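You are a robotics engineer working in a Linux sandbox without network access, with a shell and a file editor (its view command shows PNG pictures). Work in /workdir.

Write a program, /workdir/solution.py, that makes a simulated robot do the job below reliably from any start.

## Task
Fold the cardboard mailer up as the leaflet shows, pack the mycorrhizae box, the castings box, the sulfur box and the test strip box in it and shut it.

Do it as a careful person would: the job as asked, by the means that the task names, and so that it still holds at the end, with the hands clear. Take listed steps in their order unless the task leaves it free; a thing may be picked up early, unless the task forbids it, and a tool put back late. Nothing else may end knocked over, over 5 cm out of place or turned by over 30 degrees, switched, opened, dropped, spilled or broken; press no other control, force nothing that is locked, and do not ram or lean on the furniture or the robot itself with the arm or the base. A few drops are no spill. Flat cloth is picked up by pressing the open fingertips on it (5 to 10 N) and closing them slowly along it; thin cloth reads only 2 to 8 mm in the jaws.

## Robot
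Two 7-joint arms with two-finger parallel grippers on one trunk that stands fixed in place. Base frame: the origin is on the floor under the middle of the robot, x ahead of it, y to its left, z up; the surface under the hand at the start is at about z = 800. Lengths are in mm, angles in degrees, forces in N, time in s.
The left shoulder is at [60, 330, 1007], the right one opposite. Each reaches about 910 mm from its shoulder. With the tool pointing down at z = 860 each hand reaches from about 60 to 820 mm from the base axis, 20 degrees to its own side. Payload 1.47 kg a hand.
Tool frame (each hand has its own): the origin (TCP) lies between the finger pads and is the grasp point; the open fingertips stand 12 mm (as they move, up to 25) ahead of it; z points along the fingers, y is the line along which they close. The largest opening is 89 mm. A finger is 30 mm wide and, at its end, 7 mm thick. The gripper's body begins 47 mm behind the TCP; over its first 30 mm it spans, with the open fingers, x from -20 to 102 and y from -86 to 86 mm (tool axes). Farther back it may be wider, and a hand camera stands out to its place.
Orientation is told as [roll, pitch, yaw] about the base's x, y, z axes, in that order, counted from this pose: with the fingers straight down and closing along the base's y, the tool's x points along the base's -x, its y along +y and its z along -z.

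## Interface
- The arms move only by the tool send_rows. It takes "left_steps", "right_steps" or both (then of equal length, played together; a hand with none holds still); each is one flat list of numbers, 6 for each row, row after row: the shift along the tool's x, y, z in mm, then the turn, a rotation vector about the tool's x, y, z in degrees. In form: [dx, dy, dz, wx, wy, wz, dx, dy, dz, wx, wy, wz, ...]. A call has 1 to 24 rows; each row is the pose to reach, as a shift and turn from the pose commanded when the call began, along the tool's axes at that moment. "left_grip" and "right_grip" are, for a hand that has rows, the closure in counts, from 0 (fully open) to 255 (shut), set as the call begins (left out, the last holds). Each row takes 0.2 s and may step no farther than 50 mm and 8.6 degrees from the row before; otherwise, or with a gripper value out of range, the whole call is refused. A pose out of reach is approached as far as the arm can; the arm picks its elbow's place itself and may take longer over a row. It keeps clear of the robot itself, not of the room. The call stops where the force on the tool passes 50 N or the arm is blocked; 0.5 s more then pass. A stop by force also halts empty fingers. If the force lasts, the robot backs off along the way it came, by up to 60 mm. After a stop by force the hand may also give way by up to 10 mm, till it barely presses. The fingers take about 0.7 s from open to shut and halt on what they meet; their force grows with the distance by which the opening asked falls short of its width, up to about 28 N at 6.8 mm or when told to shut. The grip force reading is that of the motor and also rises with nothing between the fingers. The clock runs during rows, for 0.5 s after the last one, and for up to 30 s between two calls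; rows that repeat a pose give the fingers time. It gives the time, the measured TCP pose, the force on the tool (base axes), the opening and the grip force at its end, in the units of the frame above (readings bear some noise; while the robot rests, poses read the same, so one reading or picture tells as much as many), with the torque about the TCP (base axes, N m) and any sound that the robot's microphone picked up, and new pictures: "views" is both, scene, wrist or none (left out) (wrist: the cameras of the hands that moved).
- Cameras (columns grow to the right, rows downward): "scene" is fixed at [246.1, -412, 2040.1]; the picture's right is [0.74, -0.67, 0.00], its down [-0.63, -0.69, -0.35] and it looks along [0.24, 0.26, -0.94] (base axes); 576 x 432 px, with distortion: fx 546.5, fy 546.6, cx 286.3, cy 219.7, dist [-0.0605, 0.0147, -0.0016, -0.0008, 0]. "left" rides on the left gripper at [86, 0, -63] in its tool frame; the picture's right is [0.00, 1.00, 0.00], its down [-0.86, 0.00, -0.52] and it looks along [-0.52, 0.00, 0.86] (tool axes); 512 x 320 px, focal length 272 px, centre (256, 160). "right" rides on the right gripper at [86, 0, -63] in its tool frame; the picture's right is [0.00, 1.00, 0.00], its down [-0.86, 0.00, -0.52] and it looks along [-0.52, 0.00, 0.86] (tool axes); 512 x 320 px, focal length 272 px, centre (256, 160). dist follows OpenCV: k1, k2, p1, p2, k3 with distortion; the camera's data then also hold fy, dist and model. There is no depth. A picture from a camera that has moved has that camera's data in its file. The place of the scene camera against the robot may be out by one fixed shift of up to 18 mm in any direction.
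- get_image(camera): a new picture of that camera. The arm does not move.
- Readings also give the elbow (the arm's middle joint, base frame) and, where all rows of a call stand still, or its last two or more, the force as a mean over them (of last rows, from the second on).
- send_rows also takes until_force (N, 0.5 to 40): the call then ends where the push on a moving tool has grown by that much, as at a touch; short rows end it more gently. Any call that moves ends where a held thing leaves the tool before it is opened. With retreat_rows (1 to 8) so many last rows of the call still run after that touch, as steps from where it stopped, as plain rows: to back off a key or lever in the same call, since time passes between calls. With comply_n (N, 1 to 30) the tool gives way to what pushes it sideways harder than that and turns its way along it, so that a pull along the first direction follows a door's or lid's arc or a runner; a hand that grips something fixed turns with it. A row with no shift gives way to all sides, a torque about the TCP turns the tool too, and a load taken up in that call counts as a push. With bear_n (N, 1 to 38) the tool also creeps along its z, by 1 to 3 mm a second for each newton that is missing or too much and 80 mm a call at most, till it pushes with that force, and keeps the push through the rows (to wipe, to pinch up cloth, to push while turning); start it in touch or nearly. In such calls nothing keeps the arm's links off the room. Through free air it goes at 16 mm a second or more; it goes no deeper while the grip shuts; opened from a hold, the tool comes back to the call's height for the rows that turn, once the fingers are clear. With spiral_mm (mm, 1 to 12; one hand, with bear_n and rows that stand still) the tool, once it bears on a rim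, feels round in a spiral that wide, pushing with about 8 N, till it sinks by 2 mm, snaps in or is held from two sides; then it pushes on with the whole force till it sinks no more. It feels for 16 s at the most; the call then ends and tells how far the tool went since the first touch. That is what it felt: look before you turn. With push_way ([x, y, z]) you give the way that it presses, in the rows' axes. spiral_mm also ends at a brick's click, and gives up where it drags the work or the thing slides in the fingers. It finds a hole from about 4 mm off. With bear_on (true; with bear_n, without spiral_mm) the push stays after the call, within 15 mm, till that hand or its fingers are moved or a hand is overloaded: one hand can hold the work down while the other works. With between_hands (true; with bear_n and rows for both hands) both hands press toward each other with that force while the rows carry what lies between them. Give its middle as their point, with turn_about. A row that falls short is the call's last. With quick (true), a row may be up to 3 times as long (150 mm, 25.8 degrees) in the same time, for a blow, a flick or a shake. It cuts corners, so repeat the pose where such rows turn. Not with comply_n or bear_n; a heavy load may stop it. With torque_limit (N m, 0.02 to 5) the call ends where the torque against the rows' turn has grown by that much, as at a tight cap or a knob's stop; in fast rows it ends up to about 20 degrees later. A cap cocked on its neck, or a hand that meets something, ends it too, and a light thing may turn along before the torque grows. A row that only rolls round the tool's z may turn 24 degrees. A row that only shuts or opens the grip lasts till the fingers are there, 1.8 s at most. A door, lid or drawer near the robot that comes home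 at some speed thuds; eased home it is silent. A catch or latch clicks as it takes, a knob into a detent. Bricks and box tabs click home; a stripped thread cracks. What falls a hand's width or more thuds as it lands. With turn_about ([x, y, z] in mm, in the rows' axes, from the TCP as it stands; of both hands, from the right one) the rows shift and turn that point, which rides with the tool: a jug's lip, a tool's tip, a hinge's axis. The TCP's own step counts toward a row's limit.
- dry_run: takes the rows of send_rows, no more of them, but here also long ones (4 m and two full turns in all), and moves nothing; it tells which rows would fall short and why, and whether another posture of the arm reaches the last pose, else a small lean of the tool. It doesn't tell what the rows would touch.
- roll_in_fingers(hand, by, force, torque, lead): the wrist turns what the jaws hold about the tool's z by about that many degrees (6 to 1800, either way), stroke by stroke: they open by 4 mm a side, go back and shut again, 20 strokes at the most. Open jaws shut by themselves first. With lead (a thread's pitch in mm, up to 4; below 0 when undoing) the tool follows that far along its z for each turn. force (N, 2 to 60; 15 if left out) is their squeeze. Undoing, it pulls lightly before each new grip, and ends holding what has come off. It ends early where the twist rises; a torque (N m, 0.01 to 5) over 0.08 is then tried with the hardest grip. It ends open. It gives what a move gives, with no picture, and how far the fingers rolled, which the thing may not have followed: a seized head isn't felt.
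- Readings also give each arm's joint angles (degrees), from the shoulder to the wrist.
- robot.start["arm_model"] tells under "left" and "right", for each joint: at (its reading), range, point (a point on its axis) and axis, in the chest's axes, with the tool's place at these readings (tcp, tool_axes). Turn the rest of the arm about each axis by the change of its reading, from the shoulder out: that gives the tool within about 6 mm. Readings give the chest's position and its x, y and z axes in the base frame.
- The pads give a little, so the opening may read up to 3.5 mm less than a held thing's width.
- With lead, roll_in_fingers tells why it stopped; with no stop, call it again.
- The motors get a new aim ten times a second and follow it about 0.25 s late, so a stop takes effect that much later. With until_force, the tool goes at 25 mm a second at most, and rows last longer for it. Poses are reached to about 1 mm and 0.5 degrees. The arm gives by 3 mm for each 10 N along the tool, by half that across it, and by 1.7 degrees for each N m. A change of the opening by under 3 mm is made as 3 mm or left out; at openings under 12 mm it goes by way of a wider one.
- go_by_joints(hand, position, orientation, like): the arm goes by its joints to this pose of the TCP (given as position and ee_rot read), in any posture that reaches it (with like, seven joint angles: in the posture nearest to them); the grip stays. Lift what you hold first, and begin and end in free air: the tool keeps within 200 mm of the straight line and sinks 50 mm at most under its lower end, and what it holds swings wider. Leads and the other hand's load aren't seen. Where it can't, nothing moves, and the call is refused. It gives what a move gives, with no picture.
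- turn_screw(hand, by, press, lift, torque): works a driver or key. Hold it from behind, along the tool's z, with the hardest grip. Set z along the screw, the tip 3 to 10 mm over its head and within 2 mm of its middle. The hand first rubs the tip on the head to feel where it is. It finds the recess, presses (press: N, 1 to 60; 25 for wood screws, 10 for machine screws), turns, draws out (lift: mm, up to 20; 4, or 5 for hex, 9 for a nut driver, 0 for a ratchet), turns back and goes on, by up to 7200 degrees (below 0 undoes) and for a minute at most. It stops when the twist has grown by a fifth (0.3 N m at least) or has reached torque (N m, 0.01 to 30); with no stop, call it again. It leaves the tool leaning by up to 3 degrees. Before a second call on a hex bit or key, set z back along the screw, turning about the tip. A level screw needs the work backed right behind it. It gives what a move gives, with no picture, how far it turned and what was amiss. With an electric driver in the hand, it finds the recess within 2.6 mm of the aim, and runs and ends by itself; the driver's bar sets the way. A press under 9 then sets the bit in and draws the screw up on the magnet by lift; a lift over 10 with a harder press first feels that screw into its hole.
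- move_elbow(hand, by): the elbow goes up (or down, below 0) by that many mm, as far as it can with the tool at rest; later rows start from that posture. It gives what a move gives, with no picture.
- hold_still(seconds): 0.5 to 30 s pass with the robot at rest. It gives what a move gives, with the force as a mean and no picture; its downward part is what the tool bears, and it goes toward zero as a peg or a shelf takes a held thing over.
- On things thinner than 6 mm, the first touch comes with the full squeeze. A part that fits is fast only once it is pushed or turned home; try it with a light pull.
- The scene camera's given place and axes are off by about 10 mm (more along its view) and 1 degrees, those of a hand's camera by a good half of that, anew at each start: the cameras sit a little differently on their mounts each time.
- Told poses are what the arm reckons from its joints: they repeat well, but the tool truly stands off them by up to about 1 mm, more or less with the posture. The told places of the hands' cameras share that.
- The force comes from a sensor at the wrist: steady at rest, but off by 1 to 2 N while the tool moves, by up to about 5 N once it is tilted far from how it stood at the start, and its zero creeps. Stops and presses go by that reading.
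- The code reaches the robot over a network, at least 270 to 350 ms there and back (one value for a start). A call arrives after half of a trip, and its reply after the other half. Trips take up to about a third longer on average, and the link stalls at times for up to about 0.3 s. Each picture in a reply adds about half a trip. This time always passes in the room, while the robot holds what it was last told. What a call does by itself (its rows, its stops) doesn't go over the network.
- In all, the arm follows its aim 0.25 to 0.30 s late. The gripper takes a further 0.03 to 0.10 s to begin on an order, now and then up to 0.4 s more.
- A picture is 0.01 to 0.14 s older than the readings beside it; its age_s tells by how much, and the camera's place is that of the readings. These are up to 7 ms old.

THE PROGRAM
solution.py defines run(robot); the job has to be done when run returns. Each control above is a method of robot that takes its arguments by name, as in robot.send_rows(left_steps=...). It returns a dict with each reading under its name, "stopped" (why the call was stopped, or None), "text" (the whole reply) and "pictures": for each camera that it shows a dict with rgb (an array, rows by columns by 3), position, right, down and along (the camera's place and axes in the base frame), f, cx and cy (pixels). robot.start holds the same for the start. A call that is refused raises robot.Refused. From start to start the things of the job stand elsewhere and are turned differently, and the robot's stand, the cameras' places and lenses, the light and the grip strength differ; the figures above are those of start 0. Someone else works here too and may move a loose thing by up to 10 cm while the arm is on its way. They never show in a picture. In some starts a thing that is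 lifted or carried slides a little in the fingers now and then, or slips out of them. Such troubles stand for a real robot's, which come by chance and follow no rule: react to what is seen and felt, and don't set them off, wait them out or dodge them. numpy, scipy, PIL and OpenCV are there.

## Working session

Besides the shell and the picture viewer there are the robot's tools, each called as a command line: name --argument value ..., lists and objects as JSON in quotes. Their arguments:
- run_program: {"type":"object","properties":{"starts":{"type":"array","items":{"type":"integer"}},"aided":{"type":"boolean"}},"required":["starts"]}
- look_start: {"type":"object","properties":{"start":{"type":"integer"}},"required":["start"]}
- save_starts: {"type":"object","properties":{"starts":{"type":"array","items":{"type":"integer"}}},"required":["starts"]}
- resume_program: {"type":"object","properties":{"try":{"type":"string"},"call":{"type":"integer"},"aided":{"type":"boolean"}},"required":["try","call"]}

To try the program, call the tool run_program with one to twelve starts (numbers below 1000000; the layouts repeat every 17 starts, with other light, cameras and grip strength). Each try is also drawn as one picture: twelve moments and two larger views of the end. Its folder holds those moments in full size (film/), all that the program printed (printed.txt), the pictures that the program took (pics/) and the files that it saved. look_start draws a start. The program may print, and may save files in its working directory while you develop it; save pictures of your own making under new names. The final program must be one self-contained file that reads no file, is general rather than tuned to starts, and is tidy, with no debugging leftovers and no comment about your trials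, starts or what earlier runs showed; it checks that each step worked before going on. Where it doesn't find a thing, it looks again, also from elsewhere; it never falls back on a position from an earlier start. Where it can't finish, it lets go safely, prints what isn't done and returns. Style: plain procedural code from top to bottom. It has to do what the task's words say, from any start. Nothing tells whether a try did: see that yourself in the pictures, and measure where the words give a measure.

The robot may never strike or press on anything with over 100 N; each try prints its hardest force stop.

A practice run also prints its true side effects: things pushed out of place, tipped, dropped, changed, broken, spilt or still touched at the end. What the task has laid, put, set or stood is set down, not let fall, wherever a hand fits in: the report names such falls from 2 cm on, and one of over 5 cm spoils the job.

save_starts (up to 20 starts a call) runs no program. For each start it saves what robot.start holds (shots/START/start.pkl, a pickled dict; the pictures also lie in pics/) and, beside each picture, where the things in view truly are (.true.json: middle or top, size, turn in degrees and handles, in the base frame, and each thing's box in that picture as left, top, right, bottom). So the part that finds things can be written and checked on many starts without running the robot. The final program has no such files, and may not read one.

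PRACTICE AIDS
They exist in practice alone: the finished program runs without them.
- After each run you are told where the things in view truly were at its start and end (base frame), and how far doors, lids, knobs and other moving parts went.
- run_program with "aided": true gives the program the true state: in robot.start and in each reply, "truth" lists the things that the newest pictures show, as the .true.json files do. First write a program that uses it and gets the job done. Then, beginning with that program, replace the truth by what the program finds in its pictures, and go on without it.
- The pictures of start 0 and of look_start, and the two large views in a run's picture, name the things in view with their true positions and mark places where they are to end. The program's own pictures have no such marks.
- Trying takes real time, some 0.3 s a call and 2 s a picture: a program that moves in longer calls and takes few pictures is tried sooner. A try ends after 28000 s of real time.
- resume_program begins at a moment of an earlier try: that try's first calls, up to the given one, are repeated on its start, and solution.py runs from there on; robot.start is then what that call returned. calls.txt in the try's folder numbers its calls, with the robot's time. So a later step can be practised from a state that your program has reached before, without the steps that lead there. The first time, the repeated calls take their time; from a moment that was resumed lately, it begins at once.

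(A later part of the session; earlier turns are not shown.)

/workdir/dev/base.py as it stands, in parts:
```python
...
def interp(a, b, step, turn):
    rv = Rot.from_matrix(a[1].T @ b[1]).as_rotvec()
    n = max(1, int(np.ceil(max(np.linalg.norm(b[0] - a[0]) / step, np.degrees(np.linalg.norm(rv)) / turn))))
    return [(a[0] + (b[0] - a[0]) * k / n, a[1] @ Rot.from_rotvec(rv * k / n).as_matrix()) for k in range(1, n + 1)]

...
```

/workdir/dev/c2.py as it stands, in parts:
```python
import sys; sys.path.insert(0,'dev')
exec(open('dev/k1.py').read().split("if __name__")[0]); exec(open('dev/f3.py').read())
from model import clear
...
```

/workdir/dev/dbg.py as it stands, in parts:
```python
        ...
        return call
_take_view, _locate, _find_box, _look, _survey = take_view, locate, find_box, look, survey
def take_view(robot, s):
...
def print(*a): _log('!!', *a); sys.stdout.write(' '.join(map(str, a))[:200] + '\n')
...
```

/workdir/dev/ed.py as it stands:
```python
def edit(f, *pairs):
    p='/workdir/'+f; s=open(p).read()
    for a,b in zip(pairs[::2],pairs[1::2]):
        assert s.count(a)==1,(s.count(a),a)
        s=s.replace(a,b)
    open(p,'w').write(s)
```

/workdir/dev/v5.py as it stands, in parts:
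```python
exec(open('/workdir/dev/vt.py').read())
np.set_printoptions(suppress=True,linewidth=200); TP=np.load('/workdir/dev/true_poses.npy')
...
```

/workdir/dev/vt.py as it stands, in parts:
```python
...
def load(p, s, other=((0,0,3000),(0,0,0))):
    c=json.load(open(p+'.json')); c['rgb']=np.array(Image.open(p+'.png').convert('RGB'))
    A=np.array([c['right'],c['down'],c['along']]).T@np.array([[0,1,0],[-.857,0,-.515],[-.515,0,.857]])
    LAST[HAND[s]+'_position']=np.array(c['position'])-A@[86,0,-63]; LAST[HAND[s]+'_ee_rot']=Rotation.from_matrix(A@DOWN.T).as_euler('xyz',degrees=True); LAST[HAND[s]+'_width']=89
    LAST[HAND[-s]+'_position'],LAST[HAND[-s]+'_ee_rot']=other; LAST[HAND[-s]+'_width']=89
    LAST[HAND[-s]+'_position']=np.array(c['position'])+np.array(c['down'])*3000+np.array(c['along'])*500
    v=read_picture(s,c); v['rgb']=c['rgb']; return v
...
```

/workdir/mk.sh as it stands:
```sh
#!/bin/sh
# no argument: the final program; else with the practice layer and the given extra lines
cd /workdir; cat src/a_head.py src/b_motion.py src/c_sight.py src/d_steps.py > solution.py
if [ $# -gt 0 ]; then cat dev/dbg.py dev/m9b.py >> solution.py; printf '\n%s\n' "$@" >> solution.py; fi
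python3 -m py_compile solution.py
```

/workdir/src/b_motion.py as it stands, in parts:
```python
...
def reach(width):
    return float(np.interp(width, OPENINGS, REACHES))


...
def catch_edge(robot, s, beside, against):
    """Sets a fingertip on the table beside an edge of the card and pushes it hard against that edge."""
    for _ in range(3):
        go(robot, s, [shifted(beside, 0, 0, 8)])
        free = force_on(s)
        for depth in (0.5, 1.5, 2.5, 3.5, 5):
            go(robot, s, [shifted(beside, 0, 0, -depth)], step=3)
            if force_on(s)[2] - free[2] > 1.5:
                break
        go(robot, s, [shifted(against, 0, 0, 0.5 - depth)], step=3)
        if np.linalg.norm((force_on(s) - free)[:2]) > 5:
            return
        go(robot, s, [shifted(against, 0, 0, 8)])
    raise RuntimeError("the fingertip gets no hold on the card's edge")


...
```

run_program --starts '[16,7,1,3]' --aided true

```text
start 16: the program ran to its end; ended at 0 s after 1 calls; force stops 0; side effects: none; picture: runs/067_start16/film.png
truly, at the start (base frame, mm): cardboard mailer middle [599.0, 92.0, 801.0], turned -98.0 degrees; mycorrhizae box middle [499.0, 375.0, 810.0], turned -4.0 degrees; cardboard mailer inside top [603.0, 92.0, 803.0], turned -98.0 degrees; castings box middle [602.0, 370.0, 810.0], turned -6.0 degrees; sulfur box middle [502.0, -175.0, 810.0], turned -21.0 degrees; test strip box middle [611.0, -209.0, 810.0], turned 14.0 degrees; cardboard mailer right front ear middle [507.0, -3.0, 801.0], turned to -0.0 degrees (shut 90.0, open 0.0); cardboard mailer right inner wall middle [574.0, -80.0, 801.0], turned to -0.0 degrees (shut 90.0, open 0.0); cardboard mailer right wall top middle [578.0, -51.0, 801.0], turned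 to -0.0 degrees (shut 90.0, open 0.0); cardboard mailer right outer wall middle [582.0, -22.0, 801.0], turned to -0.0 degrees (shut 90.0, open 0.0); cardboard mailer front wall middle [522.0, 103.0, 801.0], turned to 0.0 degrees (shut 90.0, open 0.0); cardboard mailer left front ear middle [538.0, 209.0, 801.0], turned to -0.0 degrees (shut 90.0, open 0.0); cardboard mailer right back ear middle [659.0, -25.0, 801.0], turned to 0.0 degrees (shut 90.0, open 0.0); cardboard mailer left wall top middle [620.0, 236.0, 801.0], turned to -0.0 degrees (shut 90.0, open 0.0); cardboard mailer left outer wall middle [615.0, 206.0, 801.0], turned to -0.0 degrees (shut 90.0, open 0.0); cardboard mailer left inner wall middle [624.0, 264.0, 801.0], turned to -0.0 degrees (shut 90.0, open 0.0)
truly, at the end (base frame, mm): cardboard mailer middle [599.0, 92.0, 801.0], turned -98.0 degrees; mycorrhizae box middle [499.0, 375.0, 810.0], turned -4.0 degrees; cardboard mailer inside top [603.0, 92.0, 803.0], turned -98.0 degrees; castings box middle [602.0, 370.0, 810.0], turned -6.0 degrees; sulfur box middle [502.0, -175.0, 810.0], turned -21.0 degrees; test strip box middle [611.0, -209.0, 810.0], turned 14.0 degrees; cardboard mailer right front ear middle [507.0, -3.0, 801.0], turned to -0.0 degrees (shut 90.0, open 0.0); cardboard mailer right inner wall middle [574.0, -80.0, 801.0], turned to -0.0 degrees (shut 90.0, open 0.0); cardboard mailer right wall top middle [578.0, -51.0, 801.0], turned to -0.0 degrees (shut 90.0, open 0.0); cardboard mailer right outer wall middle [582.0, -22.0, 801.0], turned to -0.0 degrees (shut 90.0, open 0.0); cardboard mailer front wall middle [522.0, 103.0, 801.0], turned to 0.0 degrees (shut 90.0, open 0.0); cardboard mailer left front ear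 middle [538.0, 209.0, 801.0], turned to -0.0 degrees (shut 90.0, open 0.0); cardboard mailer right back ear middle [659.0, -25.0, 801.0], turned to 0.0 degrees (shut 90.0, open 0.0); cardboard mailer left wall top middle [620.0, 236.0, 801.0], turned to -0.0 degrees (shut 90.0, open 0.0); cardboard mailer left outer wall middle [615.0, 206.0, 801.0], turned to -0.0 degrees (shut 90.0, open 0.0); cardboard mailer left inner wall middle [624.0, 264.0, 801.0], turned to -0.0 degrees (shut 90.0, open 0.0)
truly, parts that move: cardboard mailer right front ear turns from 90 (shut) to 0 (open) degrees: -0 at the start, -0 to -0 on the way, -0 at the end; cardboard mailer right inner wall turns from 90 (shut) to 0 (open) degrees: -0 at the start, -0 to -0 on the way, -0 at the end; cardboard mailer right wall top turns from 90 (shut) to 0 (open) degrees: -0 at the start, -0 to -0 on the way, -0 at the end; cardboard mailer right outer wall turns from 90 (shut) to 0 (open) degrees: -0 at the start, -0 to -0 on the way, -0 at the end; cardboard mailer front wall turns from 90 (shut) to 0 (open) degrees: 0 at the start, 0 to 0 on the way, 0 at the end; cardboard mailer left front ear turns from 90 (shut) to 0 (open) degrees: -0 at the start, -0 to -0 on the way, -0 at the end; cardboard mailer right back ear turns from 90 (shut) to 0 (open) degrees: 0 at the start, 0 to 0 on the way, 0 at the end; cardboard mailer left wall top turns from 90 (shut) to 0 (open) degrees: -0 at the start, -0 to -0 on the way, -0 at the end

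start 7: the program ran to its end; ended at 0 s after 1 calls; force stops 0; side effects: none; picture: runs/067_start7/film.png
truly, at the start (base frame, mm): cardboard mailer middle [553.0, -55.0, 801.0], turned -68.0 degrees; mycorrhizae box middle [443.0, 189.0, 810.0], turned 3.0 degrees; cardboard mailer inside top [557.0, -54.0, 803.0], turned -68.0 degrees; castings box middle [597.0, 222.0, 810.0], turned -16.0 degrees; sulfur box middle [443.0, -320.0, 810.0], turned -12.0 degrees; test strip box middle [586.0, -352.0, 810.0], turned 20.0 degrees; cardboard mailer front wall middle [481.0, -84.0, 801.0], turned to 0.0 degrees (shut 90.0, open 0.0); cardboard mailer right front ear middle [522.0, -183.0, 801.0], turned to -0.0 degrees (shut 90.0, open 0.0); cardboard mailer left inner wall middle [488.0, 106.0, 801.0], turned to -0.0 degrees (shut 90.0, open 0.0); cardboard mailer left front ear middle [442.0, 15.0, 801.0], turned to -0.0 degrees (shut 90.0, open 0.0); cardboard mailer left wall top middle [499.0, 79.0, 801.0], turned to -0.0 degrees (shut 90.0, open 0.0); cardboard mailer left outer wall middle [510.0, 51.0, 801.0], turned to -0.0 degrees (shut 90.0, open 0.0); cardboard mailer right outer wall middle [596.0, -162.0, 801.0], turned to -0.0 degrees (shut 90.0, open 0.0); cardboard mailer right wall top middle [607.0, -190.0, 801.0], turned to -0.0 degrees (shut 90.0, open 0.0); cardboard mailer right inner wall middle [618.0, -217.0, 801.0], turned to -0.0 degrees (shut 90.0, open 0.0); cardboard mailer left back ear middle [584.0, 73.0, 801.0], turned to 0.0 degrees (shut 90.0, open 0.0)
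truly, at the end (base frame, mm): cardboard mailer middle [553.0, -55.0, 801.0], turned -68.0 degrees; mycorrhizae box middle [443.0, 189.0, 810.0], turned 3.0 degrees; cardboard mailer inside top [557.0, -54.0, 803.0], turned -68.0 degrees; castings box middle [597.0, 222.0, 810.0], turned -16.0 degrees; sulfur box middle [443.0, -320.0, 810.0], turned -12.0 degrees; test strip box middle [586.0, -352.0, 810.0], turned 20.0 degrees; cardboard mailer front wall middle [481.0, -84.0, 801.0], turned to 0.0 degrees (shut 90.0, open 0.0); cardboard mailer right front ear middle [522.0, -183.0, 801.0], turned to -0.0 degrees (shut 90.0, open 0.0); cardboard mailer left inner wall middle [488.0, 106.0, 801.0], turned to -0.0 degrees (shut 90.0, open 0.0); cardboard mailer left front ear middle [442.0, 15.0, 801.0], turned to -0.0 degrees (shut 90.0, open 0.0); cardboard mailer left wall top middle [499.0, 79.0, 801.0], turned to -0.0 degrees (shut 90.0, open 0.0); cardboard mailer left outer wall middle [510.0, 51.0, 801.0], turned to -0.0 degrees (shut 90.0, open 0.0); cardboard mailer right outer wall middle [596.0, -162.0, 801.0], turned to -0.0 degrees (shut 90.0, open 0.0); cardboard mailer right wall top middle [607.0, -190.0, 801.0], turned to -0.0 degrees (shut 90.0, open 0.0); cardboard mailer right inner wall middle [618.0, -217.0, 801.0], turned to -0.0 degrees (shut 90.0, open 0.0); cardboard mailer left back ear middle [584.0, 73.0, 801.0], turned to 0.0 degrees (shut 90.0, open 0.0)
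truly, parts that move: cardboard mailer front wall turns from 90 (shut) to 0 (open) degrees: 0 at the start, 0 to 0 on the way, 0 at the end; cardboard mailer right front ear turns from 90 (shut) to 0 (open) degrees: -0 at the start, -0 to -0 on the way, -0 at the end; cardboard mailer left inner wall turns from 90 (shut) to 0 (open) degrees: -0 at the start, -0 to -0 on the way, -0 at the end; cardboard mailer left front ear turns from 90 (shut) to 0 (open) degrees: -0 at the start, -0 to -0 on the way, -0 at the end; cardboard mailer left wall top turns from 90 (shut) to 0 (open) degrees: -0 at the start, -0 to -0 on the way, -0 at the end; cardboard mailer left outer wall turns from 90 (shut) to 0 (open) degrees: -0 at the start, -0 to -0 on the way, -0 at the end; cardboard mailer right outer wall turns from 90 (shut) to 0 (open) degrees: -0 at the start, -0 to -0 on the way, -0 at the end; cardboard mailer right wall top turns from 90 (shut) to 0 (open) degrees: -0 at the start, -0 to -0 on the way, -0 at the end

start 1: the program ran to its end; ended at 0 s after 1 calls; force stops 0; side effects: none; picture: runs/067_start1/film.png
truly, at the start (base frame, mm): cardboard mailer middle [483.0, 23.0, 801.0], turned -92.0 degrees; mycorrhizae box middle [392.0, 236.0, 810.0], turned -5.0 degrees; cardboard mailer inside top [487.0, 23.0, 803.0], turned -92.0 degrees; castings box middle [505.0, 274.0, 810.0], turned -9.0 degrees; sulfur box middle [423.0, -293.0, 810.0], turned 5.0 degrees; test strip box middle [541.0, -293.0, 810.0], turned -26.0 degrees; cardboard mailer left front ear middle [410.0, 133.0, 801.0], turned to -0.0 degrees (shut 90.0, open 0.0); cardboard mailer left inner wall middle [490.0, 197.0, 801.0], turned to -0.0 degrees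 (shut 90.0, open 0.0); cardboard mailer left wall top middle [488.0, 168.0, 801.0], turned to -0.0 degrees (shut 90.0, open 0.0); cardboard mailer left outer wall middle [487.0, 138.0, 801.0], turned to -0.0 degrees (shut 90.0, open 0.0); cardboard mailer right front ear middle [402.0, -81.0, 801.0], turned to -0.0 degrees (shut 90.0, open 0.0); cardboard mailer right wall top middle [477.0, -122.0, 801.0], turned to -0.0 degrees (shut 90.0, open 0.0); cardboard mailer right inner wall middle [476.0, -151.0, 801.0], turned to -0.0 degrees (shut 90.0, open 0.0); cardboard mailer right outer wall middle [478.0, -92.0, 801.0], turned to -0.0 degrees (shut 90.0, open 0.0); cardboard mailer left back ear middle [564.0, 127.0, 801.0], turned to 0.0 degrees (shut 90.0, open 0.0); cardboard mailer front wall middle [405.0, 26.0, 801.0], turned to 0.0 degrees (shut 90.0, open 0.0)
truly, at the end (base frame, mm): cardboard mailer middle [483.0, 23.0, 801.0], turned -92.0 degrees; mycorrhizae box middle [392.0, 236.0, 810.0], turned -5.0 degrees; cardboard mailer inside top [487.0, 23.0, 803.0], turned -92.0 degrees; castings box middle [505.0, 274.0, 810.0], turned -9.0 degrees; sulfur box middle [423.0, -293.0, 810.0], turned 5.0 degrees; test strip box middle [541.0, -293.0, 810.0], turned -26.0 degrees; cardboard mailer left front ear middle [410.0, 133.0, 801.0], turned to -0.0 degrees (shut 90.0, open 0.0); cardboard mailer left inner wall middle [490.0, 197.0, 801.0], turned to -0.0 degrees (shut 90.0, open 0.0); cardboard mailer left wall top middle [488.0, 168.0, 801.0], turned to -0.0 degrees (shut 90.0, open 0.0); cardboard mailer left outer wall middle [487.0, 138.0, 801.0], turned to -0.0 degrees (shut 90.0, open 0.0); cardboard mailer right front ear middle [402.0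, -81.0, 801.0], turned to -0.0 degrees (shut 90.0, open 0.0); cardboard mailer right wall top middle [477.0, -122.0, 801.0], turned to -0.0 degrees (shut 90.0, open 0.0); cardboard mailer right inner wall middle [476.0, -151.0, 801.0], turned to -0.0 degrees (shut 90.0, open 0.0); cardboard mailer right outer wall middle [478.0, -92.0, 801.0], turned to -0.0 degrees (shut 90.0, open 0.0); cardboard mailer left back ear middle [564.0, 127.0, 801.0], turned to 0.0 degrees (shut 90.0, open 0.0); cardboard mailer front wall middle [405.0, 26.0, 801.0], turned to 0.0 degrees (shut 90.0, open 0.0)
truly, parts that move: cardboard mailer left front ear turns from 90 (shut) to 0 (open) degrees: -0 at the start, -0 to -0 on the way, -0 at the end; cardboard mailer left inner wall turns from 90 (shut) to 0 (open) degrees: -0 at the start, -0 to -0 on the way, -0 at the end; cardboard mailer left wall top turns from 90 (shut) to 0 (open) degrees: -0 at the start, -0 to -0 on the way, -0 at the end; cardboard mailer left outer wall turns from 90 (shut) to 0 (open) degrees: -0 at the start, -0 to -0 on the way, -0 at the end; cardboard mailer right front ear turns from 90 (shut) to 0 (open) degrees: -0 at the start, -0 to -0 on the way, -0 at the end; cardboard mailer right wall top turns from 90 (shut) to 0 (open) degrees: -0 at the start, -0 to -0 on the way, -0 at the end; cardboard mailer right inner wall turns from 90 (shut) to 0 (open) degrees: -0 at the start, -0 to -0 on the way, -0 at the end; cardboard mailer right outer wall turns from 90 (shut) to 0 (open) degrees: -0 at the start, -0 to -0 on the way, -0 at the end

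start 3: the program ran to its end; ended at 1 s after 1 calls; force stops 0; side effects: none; picture: runs/067_start3/film.png
truly, at the start (base frame, mm): cardboard mailer middle [533.0, -82.0, 801.0], turned -91.0 degrees; mycorrhizae box middle [451.0, 168.0, 810.0], turned 1.0 degrees; cardboard mailer inside top [537.0, -82.0, 803.0], turned -91.0 degrees; castings box middle [590.0, 168.0, 810.0], turned 16.0 degrees; sulfur box middle [453.0, -384.0, 810.0], turned -11.0 degrees; test strip box middle [584.0, -386.0, 810.0], turned 0.0 degrees; cardboard mailer right front ear middle [454.0, -188.0, 801.0], turned to -0.0 degrees (shut 90.0, open 0.0); cardboard mailer right inner wall middle [530.0, -256.0, 801.0], turned to -0.0 degrees (shut 90.0, open 0.0); cardboard mailer right wall top middle [530.0, -227.0, 801.0], turned to -0.0 degrees (shut 90.0, open 0.0); cardboard mailer right outer wall middle [531.0, -197.0, 801.0], turned to -0.0 degrees (shut 90.0, open 0.0); cardboard mailer left front ear middle [458.0, 26.0, 801.0], turned to -0.0 degrees (shut 90.0, open 0.0); cardboard mailer left wall top middle [535.0, 62.0, 801.0], turned to -0.0 degrees (shut 90.0, open 0.0); cardboard mailer left inner wall middle [535.0, 91.0, 801.0], turned to -0.0 degrees (shut 90.0, open 0.0); cardboard mailer left outer wall middle [534.0, 33.0, 801.0], turned to -0.0 degrees (shut 90.0, open 0.0); cardboard mailer front wall middle [455.0, -81.0, 801.0], turned to 0.0 degrees (shut 90.0, open 0.0); cardboard mailer left back ear middle [611.0, 24.0, 801.0], turned to 0.0 degrees (shut 90.0, open 0.0)
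truly, at the end (base frame, mm): cardboard mailer middle [533.0, -82.0, 801.0], turned -91.0 degrees; mycorrhizae box middle [451.0, 168.0, 810.0], turned 1.0 degrees; cardboard mailer inside top [537.0, -82.0, 803.0], turned -91.0 degrees; castings box middle [590.0, 168.0, 810.0], turned 16.0 degrees; sulfur box middle [453.0, -384.0, 810.0], turned -11.0 degrees; test strip box middle [584.0, -386.0, 810.0], turned 0.0 degrees; cardboard mailer right front ear middle [454.0, -188.0, 801.0], turned to -0.0 degrees (shut 90.0, open 0.0); cardboard mailer right inner wall middle [530.0, -256.0, 801.0], turned to -0.0 degrees (shut 90.0, open 0.0); cardboard mailer right wall top middle [530.0, -227.0, 801.0], turned to -0.0 degrees (shut 90.0, open 0.0); cardboard mailer right outer wall middle [531.0, -197.0, 801.0], turned to -0.0 degrees (shut 90.0, open 0.0); cardboard mailer left front ear middle [458.0, 26.0, 801.0], turned to -0.0 degrees (shut 90.0, open 0.0); cardboard mailer left wall top middle [535.0, 62.0, 801.0], turned to -0.0 degrees (shut 90.0, open 0.0); cardboard mailer left inner wall middle [535.0, 91.0, 801.0], turned to -0.0 degrees (shut 90.0, open 0.0); cardboard mailer left outer wall middle [534.0, 33.0, 801.0], turned to -0.0 degrees (shut 90.0, open 0.0); cardboard mailer front wall middle [455.0, -81.0, 801.0], turned to 0.0 degrees (shut 90.0, open 0.0); cardboard mailer left back ear middle [611.0, 24.0, 801.0], turned to 0.0 degrees (shut 90.0, open 0.0)
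truly, parts that move: cardboard mailer right front ear turns from 90 (shut) to 0 (open) degrees: -0 at the start, -0 to -0 on the way, -0 at the end; cardboard mailer right inner wall turns from 90 (shut) to 0 (open) degrees: -0 at the start, -0 to -0 on the way, -0 at the end; cardboard mailer right wall top turns from 90 (shut) to 0 (open) degrees: -0 at the start, -0 to -0 on the way, -0 at the end; cardboard mailer right outer wall turns from 90 (shut) to 0 (open) degrees: -0 at the start, -0 to -0 on the way, -0 at the end; cardboard mailer left front ear turns from 90 (shut) to 0 (open) degrees: -0 at the start, -0 to -0 on the way, -0 at the end; cardboard mailer left wall top turns from 90 (shut) to 0 (open) degrees: -0 at the start, -0 to -0 on the way, -0 at the end; cardboard mailer left inner wall turns from 90 (shut) to 0 (open) degrees: -0 at the start, -0 to -0 on the way, -0 at the end; cardboard mailer left outer wall turns from 90 (shut) to 0 (open) degrees: -0 at the start, -0 to -0 on the way, -0 at the end
```

```bash
cd /workdir && tail -6 runs/067_start3/log.txt; ls dev; python3 - <<'EOF'
import pickle,glob
f=sorted(glob.glob('/workdir/shots/*/start.pkl'))[0]
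d=pickle.load(open(f,'rb')); print(f, list(d.keys()))
EOF
```

```text
  File "solution.py", line 1092, in call
    elif np.linalg.norm(r[h + '_force']) > 4: o += ' [%s %s]' % (h[0], _f(r[h + '_force']))
                        ~^^^^^^^^^^^^^^
KeyError: 'left_force'

END F=0 lfe=-0 rfe=-0 lbe=0 lw=-0 rw=-0 lrim=-0 rrim=-0 llin=-0 rlin=-0 {'myco': '(-99,168,10,0.0)', 'cast': '(40,168,10,0.0)', 'sulf': '(-97,-384,10,0.0)', 'test': '(34,-386,10,0.0)'}
base.py
c1.py
c2.py
dbg.py
e1.py
e2.py
e3.py
ed.py
exp.py
f1.py
f2.py
f3.py
f4.py
geo_fit.py
gm.py
k1.py
k2.py
lg.py
m9.py
m9b.py
model.py
mont.py
prim.py
r1.py
rect.py
t1.py
top.py
true_poses.npy
v1.py
v2.py
v3.py
v4.py
v5.py
vt.py
/workdir/shots/0/start.pkl ['stopped', 'text', 't', 'left_position', 'left_ee_rot', 'left_force', 'left_wrist_torque', 'left_width', 'left_grip_force', 'left_joint angles', 'left_elbow', 'right_position', 'right_ee_rot', 'right_force', 'right_wrist_torque', 'right_width', 'right_grip_force', 'right_joint angles', 'right_elbow', 'chest position', 'chest axes', 'pictures', 'arm_model']
```

```bash
cd /workdir && cat > dev/mock.py <<'EOF'
"""Smoke test: runs solution.py on a robot that follows its rows exactly, with sight stubbed."""
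import pickle, sys, os, numpy as np, traceback
from scipy.spatial.transform import Rotation as Rot
os.makedirs('/tmp/mock', exist_ok=True); os.chdir('/tmp/mock')
G = {'__name__': 'sol'}; exec(compile(open('/workdir/solution.py').read(), 'solution.py', 'exec'), G)
D = np.diag([-1., 1, -1])
class Robot:
    class Refused(Exception): pass
    def __init__(s):
        s.start = pickle.load(open('/workdir/shots/0/start.pkl', 'rb')); s.r = {k: v for k, v in s.start.items() if k not in ('arm_model', 'pictures')}; s.n = 0; s.ask = {}
    def reply(s, dt):
        s.n += 1; s.r['t'] += dt + 0.85; s.r['stopped'] = None; s.r['text'] = 'heard: click' if s.n % 7 == 0 else ''
        return dict(s.r, pictures={})
    def send_rows(s, **kw):
        for h in ('left', 'right'):
            if h + '_steps' not in kw: continue
            rows = np.array(kw[h + '_steps']).reshape(-1, 6); assert 1 <= len(rows) <= 24
            prev = np.zeros(6)
            for r in rows:
                assert np.linalg.norm(r[:3] - prev[:3]) <= 50 and np.degrees((Rot.from_rotvec(prev[3:], degrees=True).inv() * Rot.from_rotvec(r[3:], degrees=True)).magnitude()) <= 8.6
                prev = r
            R = Rot.from_euler('xyz', s.r[h + '_ee_rot'], degrees=True).as_matrix() @ D
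            s.r[h + '_position'] = (np.array(s.r[h + '_position']) + R @ prev[:3]).tolist()
            s.r[h + '_ee_rot'] = Rot.from_matrix(R @ Rot.from_rotvec(prev[3:], degrees=True).as_matrix() @ D).as_euler('xyz', degrees=True).tolist()
            if h + '_grip' in kw:
                assert 0 <= kw[h + '_grip'] <= 255
                w = float(np.interp(kw[h + '_grip'], G['COUNTS'][::-1], G['OPENINGS'][::-1])); s.r[h + '_width'] = 61 if 56 < w < 58 else max(w, 3)
        return s.reply(0.2 * len(rows))
    def go_by_joints(s, hand, position, orientation, like):
        s.r[hand + '_position'] = position; s.r[hand + '_ee_rot'] = orientation; s.r[hand + '_joint angles'] = like; return s.reply(3)
    def hold_still(s, seconds): return s.reply(seconds)
    def get_image(s, camera): return {'text': '', 'stopped': None, 'pictures': {camera: s.start['pictures'][camera]}}
BOX = {'mycorrhizae box': (450, 260, 5), 'castings box': (570, 200, -10), 'sulfur box': (450, -260, 20), 'test strip box': (580, -280, 0)}
def find_box(view, name, near, radius):
    inside = np.hypot(near[0] - G['KNOWN']['x'], near[1] - G['KNOWN']['y']) < 60
    k = list(BOX).index(name)
    G['PLACES'][name] = np.array((G['KNOWN']['x'] + (28, -17)[k % 2], G['KNOWN']['y'] + (33, -33)[k // 2], 90) if inside else BOX[name], float); return 0.9
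missed = {}
def require(c, why):
    if not c: missed[why] = missed.get(why, 0) + 1
pre = '_' if '_locate' in G else ''
G.update({pre + 'locate': lambda *a: True, 'search': lambda *a: 1, pre + 'fit': lambda *a: 1, pre + 'find_box': find_box, 'require': require})
r = Robot(); G['run'](r); print('calls', r.n, 't %.0f' % r.r['t'], missed)
if os.path.exists('log.txt') and pre: os.system("grep -A30 '^Traceback' log.txt; grep '^!!' log.txt")
EOF
python3 - <<'EOF'
import sys; sys.path.insert(0, '/workdir/dev')
from ed import edit
edit('dev/dbg.py', "elif np.linalg.norm(r[h + '_force']) > 4:", "elif np.linalg.norm(r.get(h + '_force', 0)) > 4:")
edit('src/b_motion.py', '''    raise RuntimeError("the fingertip gets no hold on the card's edge")''', '''    require(False, "the fingertip gets no hold on the card's edge")''')
EOF
./mk.sh '_HELP = False' && time python3 dev/mock.py
```

```text
!! The mailer is folded, packed and shut.
The mailer is folded, packed and shut.
calls 435 t 1033 {'the hand finds nothing to press on': 10, "the fingertip gets no hold on the card's edge": 3}
real	0m5.621s
user	0m5.542s
sys	0m0.162s
```

run_program --starts '[16,7,1,3]' --aided true

```text
start 16: the program ran to its end; ended at 845 s after 389 calls; force stops 0; side effects: none; picture: runs/068_start16/film.png
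truly, at the start (base frame, mm): cardboard mailer middle [599.0, 92.0, 801.0], turned -98.0 degrees; mycorrhizae box middle [499.0, 375.0, 810.0], turned -4.0 degrees; cardboard mailer inside top [603.0, 92.0, 803.0], turned -98.0 degrees; castings box middle [602.0, 370.0, 810.0], turned -6.0 degrees; sulfur box middle [502.0, -175.0, 810.0], turned -21.0 degrees; test strip box middle [611.0, -209.0, 810.0], turned 14.0 degrees; cardboard mailer right front ear middle [507.0, -3.0, 801.0], turned to -0.0 degrees (shut 90.0, open 0.0); cardboard mailer right inner wall middle [574.0, -80.0, 801.0], turned to -0.0 degrees (shut 90.0, open 0.0); cardboard mailer right wall top middle [578.0, -51.0, 801.0], turned to -0.0 degrees (shut 90.0, open 0.0); cardboard mailer right outer wall middle [582.0, -22.0, 801.0], turned to -0.0 degrees (shut 90.0, open 0.0); cardboard mailer front wall middle [522.0, 103.0, 801.0], turned to 0.0 degrees (shut 90.0, open 0.0); cardboard mailer left front ear middle [538.0, 209.0, 801.0], turned to -0.0 degrees (shut 90.0, open 0.0); cardboard mailer right back ear middle [659.0, -25.0, 801.0], turned to 0.0 degrees (shut 90.0, open 0.0); cardboard mailer left wall top middle [620.0, 236.0, 801.0], turned to -0.0 degrees (shut 90.0, open 0.0); cardboard mailer left outer wall middle [615.0, 206.0, 801.0], turned to -0.0 degrees (shut 90.0, open 0.0); cardboard mailer left inner wall middle [624.0, 264.0, 801.0], turned to -0.0 degrees (shut 90.0, open 0.0)
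truly, at the end (base frame, mm): cardboard mailer middle [530.0, 95.0, 801.0], turned -85.0 degrees; mycorrhizae box middle [499.0, 375.0, 810.0], turned -4.0 degrees; cardboard mailer inside top [534.0, 95.0, 803.0], turned -85.0 degrees; castings box middle [602.0, 370.0, 810.0], turned -6.0 degrees; sulfur box middle [502.0, -175.0, 810.0], turned -21.0 degrees; test strip box middle [611.0, -209.0, 810.0], turned 14.0 degrees; cardboard mailer right wall top middle [541.0, -26.0, 846.0], turned to 39.2 degrees (shut 90.0, open 0.0); cardboard mailer right inner wall middle [538.0, -2.0, 857.0], turned to 71.9 degrees (shut 90.0, open 0.0); cardboard mailer right lid wing middle [603.0, 5.0, 904.0], turned to -0.2 degrees (shut 90.0, open 0.0); cardboard mailer left lid wing middle [585.0, 196.0, 904.0], turned to 1.3 degrees (shut 90.0, open 0.0); cardboard mailer left inner wall middle [514.0, 268.0, 802.0], turned to -0.1 degrees (shut 90.0, open 0.0); cardboard mailer right front ear middle [504.0, 6.0, 830.0], turned to 87.9 degrees (shut 90.0, open 0.0); cardboard mailer left front ear middle [489.0, 178.0, 830.0], turned to 86.7 degrees (shut 90.0, open 0.0); cardboard mailer right outer wall middle [539.0, -10.0, 822.0], turned to 51.3 degrees (shut 90.0, open 0.0); cardboard mailer left wall top middle [517.0, 239.0, 802.0], turned to -0.1 degrees (shut 90.0, open 0.0); cardboard mailer right back ear middle [570.0, 10.0, 829.0], turned to 82.1 degrees (shut 90.0, open 0.0)
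truly, parts that move: cardboard mailer right front ear turns from 90 (shut) to 0 (open) degrees: -0 at the start, -4.6 to 151.2 on the way, 87.9 at the end; cardboard mailer right inner wall turns from 90 (shut) to 0 (open) degrees: -0 at the start, -0 to 122 on the way, 71.9 at the end; cardboard mailer right wall top turns from 90 (shut) to 0 (open) degrees: -0 at the start, -0.2 to 69.8 on the way, 39.2 at the end; cardboard mailer right outer wall turns from 90 (shut) to 0 (open) degrees: -0 at the start, -0.1 to 90.7 on the way, 51.3 at the end; cardboard mailer front wall turns from 90 (shut) to 0 (open) degrees: 0 at the start, 0 to 136.9 on the way, 81.5 at the end; cardboard mailer left front ear turns from 90 (shut) to 0 (open) degrees: -0 at the start, -4.6 to 149.1 on the way, 86.7 at the end; cardboard mailer right back ear turns from 90 (shut) to 0 (open) degrees: 0 at the start, -10.4 to 140.7 on the way, 82.1 at the end; cardboard mailer left wall top turns from 90 (shut) to 0 (open) degrees: -0 at the start, -0.1 to -0 on the way, -0.1 at the end
Could not lock the right wall: the wall springs open
Could not lock the right wall: the wall springs open
Could not lock the right wall: the wall springs open
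Could not lock the right wall: the wall springs open
Not done: lock the right wall; raise the left wall; lock the left wall; pack the mycorrhizae box; pack the castings box; pack the sulfur box; pack the test strip box; fold the left wing; fold the righ

start 7: the program ran to its end; ended at 791 s after 347 calls; force stops 0; side effects: none; picture: runs/068_start7/film.png
truly, at the start (base frame, mm): cardboard mailer middle [553.0, -55.0, 801.0], turned -68.0 degrees; mycorrhizae box middle [443.0, 189.0, 810.0], turned 3.0 degrees; cardboard mailer inside top [557.0, -54.0, 803.0], turned -68.0 degrees; castings box middle [597.0, 222.0, 810.0], turned -16.0 degrees; sulfur box middle [443.0, -320.0, 810.0], turned -12.0 degrees; test strip box middle [586.0, -352.0, 810.0], turned 20.0 degrees; cardboard mailer front wall middle [481.0, -84.0, 801.0], turned to 0.0 degrees (shut 90.0, open 0.0); cardboard mailer right front ear middle [522.0, -183.0, 801.0], turned to -0.0 degrees (shut 90.0, open 0.0); cardboard mailer left inner wall middle [488.0, 106.0, 801.0], turned to -0.0 degrees (shut 90.0, open 0.0); cardboard mailer left front ear middle [442.0, 15.0, 801.0], turned to -0.0 degrees (shut 90.0, open 0.0); cardboard mailer left wall top middle [499.0, 79.0, 801.0], turned to -0.0 degrees (shut 90.0, open 0.0); cardboard mailer left outer wall middle [510.0, 51.0, 801.0], turned to -0.0 degrees (shut 90.0, open 0.0); cardboard mailer right outer wall middle [596.0, -162.0, 801.0], turned to -0.0 degrees (shut 90.0, open 0.0); cardboard mailer right wall top middle [607.0, -190.0, 801.0], turned to -0.0 degrees (shut 90.0, open 0.0); cardboard mailer right inner wall middle [618.0, -217.0, 801.0], turned to -0.0 degrees (shut 90.0, open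 0.0); cardboard mailer left back ear middle [584.0, 73.0, 801.0], turned to 0.0 degrees (shut 90.0, open 0.0)
truly, at the end (base frame, mm): cardboard mailer middle [526.0, -65.0, 801.0], turned -85.0 degrees; mycorrhizae box middle [443.0, 189.0, 810.0], turned 3.0 degrees; cardboard mailer inside top [530.0, -65.0, 803.0], turned -85.0 degrees; castings box middle [597.0, 222.0, 810.0], turned -16.0 degrees; sulfur box middle [443.0, -320.0, 810.0], turned -12.0 degrees; test strip box middle [586.0, -352.0, 810.0], turned 20.0 degrees; cardboard mailer left lid wing middle [569.0, 35.0, 905.0], turned to 1.3 degrees (shut 90.0, open 0.0); cardboard mailer right lid wing middle [587.0, -157.0, 905.0], turned to -1.1 degrees (shut 90.0, open 0.0); cardboard mailer left wall top middle [519.0, 19.0, 854.0], turned to 91.5 degrees (shut 90.0, open 0.0); cardboard mailer right wall top middle [534.0, -150.0, 854.0], turned to 92.0 degrees (shut 90.0, open 0.0); cardboard mailer left outer wall middle [519.0, 23.0, 828.0], turned to 89.5 degrees (shut 90.0, open 0.0); cardboard mailer right outer wall middle [534.0, -154.0, 828.0], turned to 89.5 degrees (shut 90.0, open 0.0); cardboard mailer left inner wall middle [519.0, 16.0, 829.0], turned to 87.7 degrees (shut 90.0, open 0.0); cardboard mailer right inner wall middle [533.0, -147.0, 829.0], turned to 87.2 degrees (shut 90.0, open 0.0); cardboard mailer tuck flap middle [579.0, -61.0, 977.0], turned to 0.0 degrees (shut 90.0, open 0.0); cardboard mailer lid middle [578.0, -61.0, 904.0], turned to -0.3 degrees (shut 90.0, open 0.0)
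truly, parts that move: cardboard mailer front wall turns from 90 (shut) to 0 (open) degrees: 0 at the start, 0 to 137.2 on the way, 90.4 at the end; cardboard mailer right front ear turns from 90 (shut) to 0 (open) degrees: -0 at the start, -5.4 to 148.9 on the way, 89.4 at the end; cardboard mailer left inner wall turns from 90 (shut) to 0 (open) degrees: -0 at the start, -0 to 103 on the way, 87.7 at the end; cardboard mailer left front ear turns from 90 (shut) to 0 (open) degrees: -0 at the start, -5.4 to 151.5 on the way, 89.4 at the end; cardboard mailer left wall top turns from 90 (shut) to 0 (open) degrees: -0 at the start, -0 to 97.9 on the way, 91.5 at the end; cardboard mailer left outer wall turns from 90 (shut) to 0 (open) degrees: -0 at the start, -0.1 to 90.9 on the way, 89.5 at the end; cardboard mailer right outer wall turns from 90 (shut) to 0 (open) degrees: -0 at the start, -0.1 to 90.6 on the way, 89.5 at the end; cardboard mailer right wall top turns from 90 (shut) to 0 (open) degrees: -0 at the start, -0.2 to 93.7 on the way, 92 at the end
Could not lock the right wall: the wall springs open
Could not pack the mycorrhizae box: it is not where it was
Could not pack the mycorrhizae box: it is not where it was
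Could not pack the mycorrhizae box: it is not where it was
Could not pack the mycorrhizae box: it is not where it was
Not done: pack the mycorrhizae box; pack the castings box; pack the sulfur box; pack the test strip box; fold the left wing; fold the right wing; fold the tuck flap; shut the lid

start 1: the program ran to its end; ended at 869 s after 413 calls; force stops 1, the hardest at 50 N; side effects: none; picture: runs/068_start1/film.png
truly, at the start (base frame, mm): cardboard mailer middle [483.0, 23.0, 801.0], turned -92.0 degrees; mycorrhizae box middle [392.0, 236.0, 810.0], turned -5.0 degrees; cardboard mailer inside top [487.0, 23.0, 803.0], turned -92.0 degrees; castings box middle [505.0, 274.0, 810.0], turned -9.0 degrees; sulfur box middle [423.0, -293.0, 810.0], turned 5.0 degrees; test strip box middle [541.0, -293.0, 810.0], turned -26.0 degrees; cardboard mailer left front ear middle [410.0, 133.0, 801.0], turned to -0.0 degrees (shut 90.0, open 0.0); cardboard mailer left inner wall middle [490.0, 197.0, 801.0], turned to -0.0 degrees (shut 90.0, open 0.0); cardboard mailer left wall top middle [488.0, 168.0, 801.0], turned to -0.0 degrees (shut 90.0, open 0.0); cardboard mailer left outer wall middle [487.0, 138.0, 801.0], turned to -0.0 degrees (shut 90.0, open 0.0); cardboard mailer right front ear middle [402.0, -81.0, 801.0], turned to -0.0 degrees (shut 90.0, open 0.0); cardboard mailer right wall top middle [477.0, -122.0, 801.0], turned to -0.0 degrees (shut 90.0, open 0.0); cardboard mailer right inner wall middle [476.0, -151.0, 801.0], turned to -0.0 degrees (shut 90.0, open 0.0); cardboard mailer right outer wall middle [478.0, -92.0, 801.0], turned to -0.0 degrees (shut 90.0, open 0.0); cardboard mailer left back ear middle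 [564.0, 127.0, 801.0], turned to 0.0 degrees (shut 90.0, open 0.0); cardboard mailer front wall middle [405.0, 26.0, 801.0], turned to 0.0 degrees (shut 90.0, open 0.0)
truly, at the end (base frame, mm): cardboard mailer middle [481.0, -24.0, 801.0], turned -83.0 degrees; mycorrhizae box middle [392.0, 236.0, 810.0], turned -5.0 degrees; cardboard mailer inside top [485.0, -23.0, 803.0], turned -83.0 degrees; castings box middle [505.0, 274.0, 810.0], turned -9.0 degrees; sulfur box middle [423.0, -293.0, 810.0], turned 5.0 degrees; test strip box middle [541.0, -293.0, 810.0], turned -26.0 degrees; cardboard mailer right wall top middle [495.0, -144.0, 847.0], turned to 42.4 degrees (shut 90.0, open 0.0); cardboard mailer right lid wing middle [557.0, -112.0, 904.0], turned to -1.3 degrees (shut 90.0, open 0.0); cardboard mailer right inner wall middle [492.0, -119.0, 857.0], turned to 70.9 degrees (shut 90.0, open 0.0); cardboard mailer left lid wing middle [533.0, 79.0, 904.0], turned to 1.3 degrees (shut 90.0, open 0.0); cardboard mailer left inner wall middle [460.0, 149.0, 802.0], turned to -0.0 degrees (shut 90.0, open 0.0); cardboard mailer right front ear middle [457.0, -113.0, 830.0], turned to 88.2 degrees (shut 90.0, open 0.0); cardboard mailer right outer wall middle [493.0, -128.0, 822.0], turned to 51.8 degrees (shut 90.0, open 0.0); cardboard mailer left front ear middle [437.0, 58.0, 830.0], turned to 86.4 degrees (shut 90.0, open 0.0); cardboard mailer left wall top middle [464.0, 120.0, 802.0], turned to -0.0 degrees (shut 90.0, open 0.0); cardboard mailer right back ear middle [524.0, -107.0, 829.0], turned to 82.1 degrees (shut 90.0, open 0.0)
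truly, parts that move: cardboard mailer left front ear turns from 90 (shut) to 0 (open) degrees: -0 at the start, -3 to 148 on the way, 86.4 at the end; cardboard mailer left inner wall turns from 90 (shut) to 0 (open) degrees: -0 at the start, -0 to -0 on the way, -0 at the end; cardboard mailer left wall top turns from 90 (shut) to 0 (open) degrees: -0 at the start, -0 to -0 on the way, -0 at the end; cardboard mailer left outer wall turns from 90 (shut) to 0 (open) degrees: -0 at the start, -0 to 2.6 on the way, 0.3 at the end; cardboard mailer right front ear turns from 90 (shut) to 0 (open) degrees: -0 at the start, -3 to 151.3 on the way, 88.2 at the end; cardboard mailer right wall top turns from 90 (shut) to 0 (open) degrees: -0 at the start, -0.2 to 70.2 on the way, 42.4 at the end; cardboard mailer right inner wall turns from 90 (shut) to 0 (open) degrees: -0 at the start, -0 to 120.5 on the way, 70.9 at the end; cardboard mailer right outer wall turns from 90 (shut) to 0 (open) degrees: -0 at the start, -0.1 to 92.4 on the way, 51.8 at the end
Could not raise the right wall: a move was stopped: stopped in row 2 (left hand): the force on the tool passed its limit at 50 N (the readings are from after the stop); the commanded pose is now the m
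Could not lock the right wall: the wall springs open
Could not lock the right wall: the wall springs open
Could not lock the right wall: the wall springs open
Could not lock the right wall: the wall springs open
Not done: lock the right wall; raise the left wall; lock the left wall; pack the mycorrhizae box; pack the castings box; pack the sulfur box; pack the test strip box; fold the left wing; fold the righ

start 3: the program ran to its end; ended at 590 s after 236 calls; force stops 0; side effects: none; picture: runs/068_start3/film.png
truly, at the start (base frame, mm): cardboard mailer middle [533.0, -82.0, 801.0], turned -91.0 degrees; mycorrhizae box middle [451.0, 168.0, 810.0], turned 1.0 degrees; cardboard mailer inside top [537.0, -82.0, 803.0], turned -91.0 degrees; castings box middle [590.0, 168.0, 810.0], turned 16.0 degrees; sulfur box middle [453.0, -384.0, 810.0], turned -11.0 degrees; test strip box middle [584.0, -386.0, 810.0], turned 0.0 degrees; cardboard mailer right front ear middle [454.0, -188.0, 801.0], turned to -0.0 degrees (shut 90.0, open 0.0); cardboard mailer right inner wall middle [530.0, -256.0, 801.0], turned to -0.0 degrees (shut 90.0, open 0.0); cardboard mailer right wall top middle [530.0, -227.0, 801.0], turned to -0.0 degrees (shut 90.0, open 0.0); cardboard mailer right outer wall middle [531.0, -197.0, 801.0], turned to -0.0 degrees (shut 90.0, open 0.0); cardboard mailer left front ear middle [458.0, 26.0, 801.0], turned to -0.0 degrees (shut 90.0, open 0.0); cardboard mailer left wall top middle [535.0, 62.0, 801.0], turned to -0.0 degrees (shut 90.0, open 0.0); cardboard mailer left inner wall middle [535.0, 91.0, 801.0], turned to -0.0 degrees (shut 90.0, open 0.0); cardboard mailer left outer wall middle [534.0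, 33.0, 801.0], turned to -0.0 degrees (shut 90.0, open 0.0); cardboard mailer front wall middle [455.0, -81.0, 801.0], turned to 0.0 degrees (shut 90.0, open 0.0); cardboard mailer left back ear middle [611.0, 24.0, 801.0], turned to 0.0 degrees (shut 90.0, open 0.0)
truly, at the end (base frame, mm): cardboard mailer middle [559.0, -101.0, 802.0], turned -100.0 degrees; mycorrhizae box middle [451.0, 168.0, 810.0], turned 1.0 degrees; cardboard mailer inside top [563.0, -101.0, 803.0], turned -100.0 degrees; castings box middle [590.0, 168.0, 810.0], turned 16.0 degrees; sulfur box middle [453.0, -384.0, 810.0], turned -11.0 degrees; test strip box middle [584.0, -386.0, 810.0], turned 0.0 degrees; cardboard mailer right front ear middle [484.0, -197.0, 826.0], turned to -1.0 degrees (shut 90.0, open 0.0); cardboard mailer left front ear middle [520.0, 15.0, 826.0], turned to -1.0 degrees (shut 90.0, open 0.0); cardboard mailer left inner wall middle [588.0, 71.0, 802.0], turned to -0.0 degrees (shut 90.0, open 0.0); cardboard mailer right inner wall middle [529.0, -272.0, 802.0], turned to 0.2 degrees (shut 90.0, open 0.0); cardboard mailer left wall top middle [583.0, 42.0, 802.0], turned to -0.0 degrees (shut 90.0, open 0.0); cardboard mailer right wall top middle [534.0, -244.0, 802.0], turned to -0.2 degrees (shut 90.0, open 0.0); cardboard mailer left outer wall middle [578.0, 13.0, 802.0], turned to 0.0 degrees (shut 90.0, open 0.0); cardboard mailer right outer wall middle [539.0, -214.0, 802.0], turned to -0.0 degrees (shut 90.0, open 0.0); cardboard mailer left back ear middle [651.0, -8.0, 810.0], turned to 0.0 degrees (shut 90.0, open 0.0); cardboard mailer right back ear middle [615.0, -219.0, 810.0], turned to 0.6 degrees (shut 90.0, open 0.0)
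truly, parts that move: cardboard mailer right front ear turns from 90 (shut) to 0 (open) degrees: -0 at the start, -4.3 to -0 on the way, -1 at the end; cardboard mailer right inner wall turns from 90 (shut) to 0 (open) degrees: -0 at the start, -0.2 to 0.3 on the way, 0.2 at the end; cardboard mailer right wall top turns from 90 (shut) to 0 (open) degrees: -0 at the start, -0.4 to -0 on the way, -0.2 at the end; cardboard mailer right outer wall turns from 90 (shut) to 0 (open) degrees: -0 at the start, -0 to 2.5 on the way, -0 at the end; cardboard mailer left front ear turns from 90 (shut) to 0 (open) degrees: -0 at the start, -4.3 to -0 on the way, -1 at the end; cardboard mailer left wall top turns from 90 (shut) to 0 (open) degrees: -0 at the start, -0 to -0 on the way, -0 at the end; cardboard mailer left inner wall turns from 90 (shut) to 0 (open) degrees: -0 at the start, -0 to -0 on the way, -0 at the end; cardboard mailer left outer wall turns from 90 (shut) to 0 (open) degrees: -0 at the start, -0 to 2.5 on the way, 0 at the end
Could not raise the front wall: the front wall does not stand
Could not raise the back wall: the back wall does not stand
Could not raise the back wall: the back wall does not stand
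Could not raise the back wall: the back wall does not stand
Could not raise the back wall: the back wall does not stand
Not done: raise the back wall; turn in the left ears; turn in the right ears; raise the right wall; lock the right wall; raise the left wall; lock the left wall; pack the mycorrhizae box; pack the cas
```

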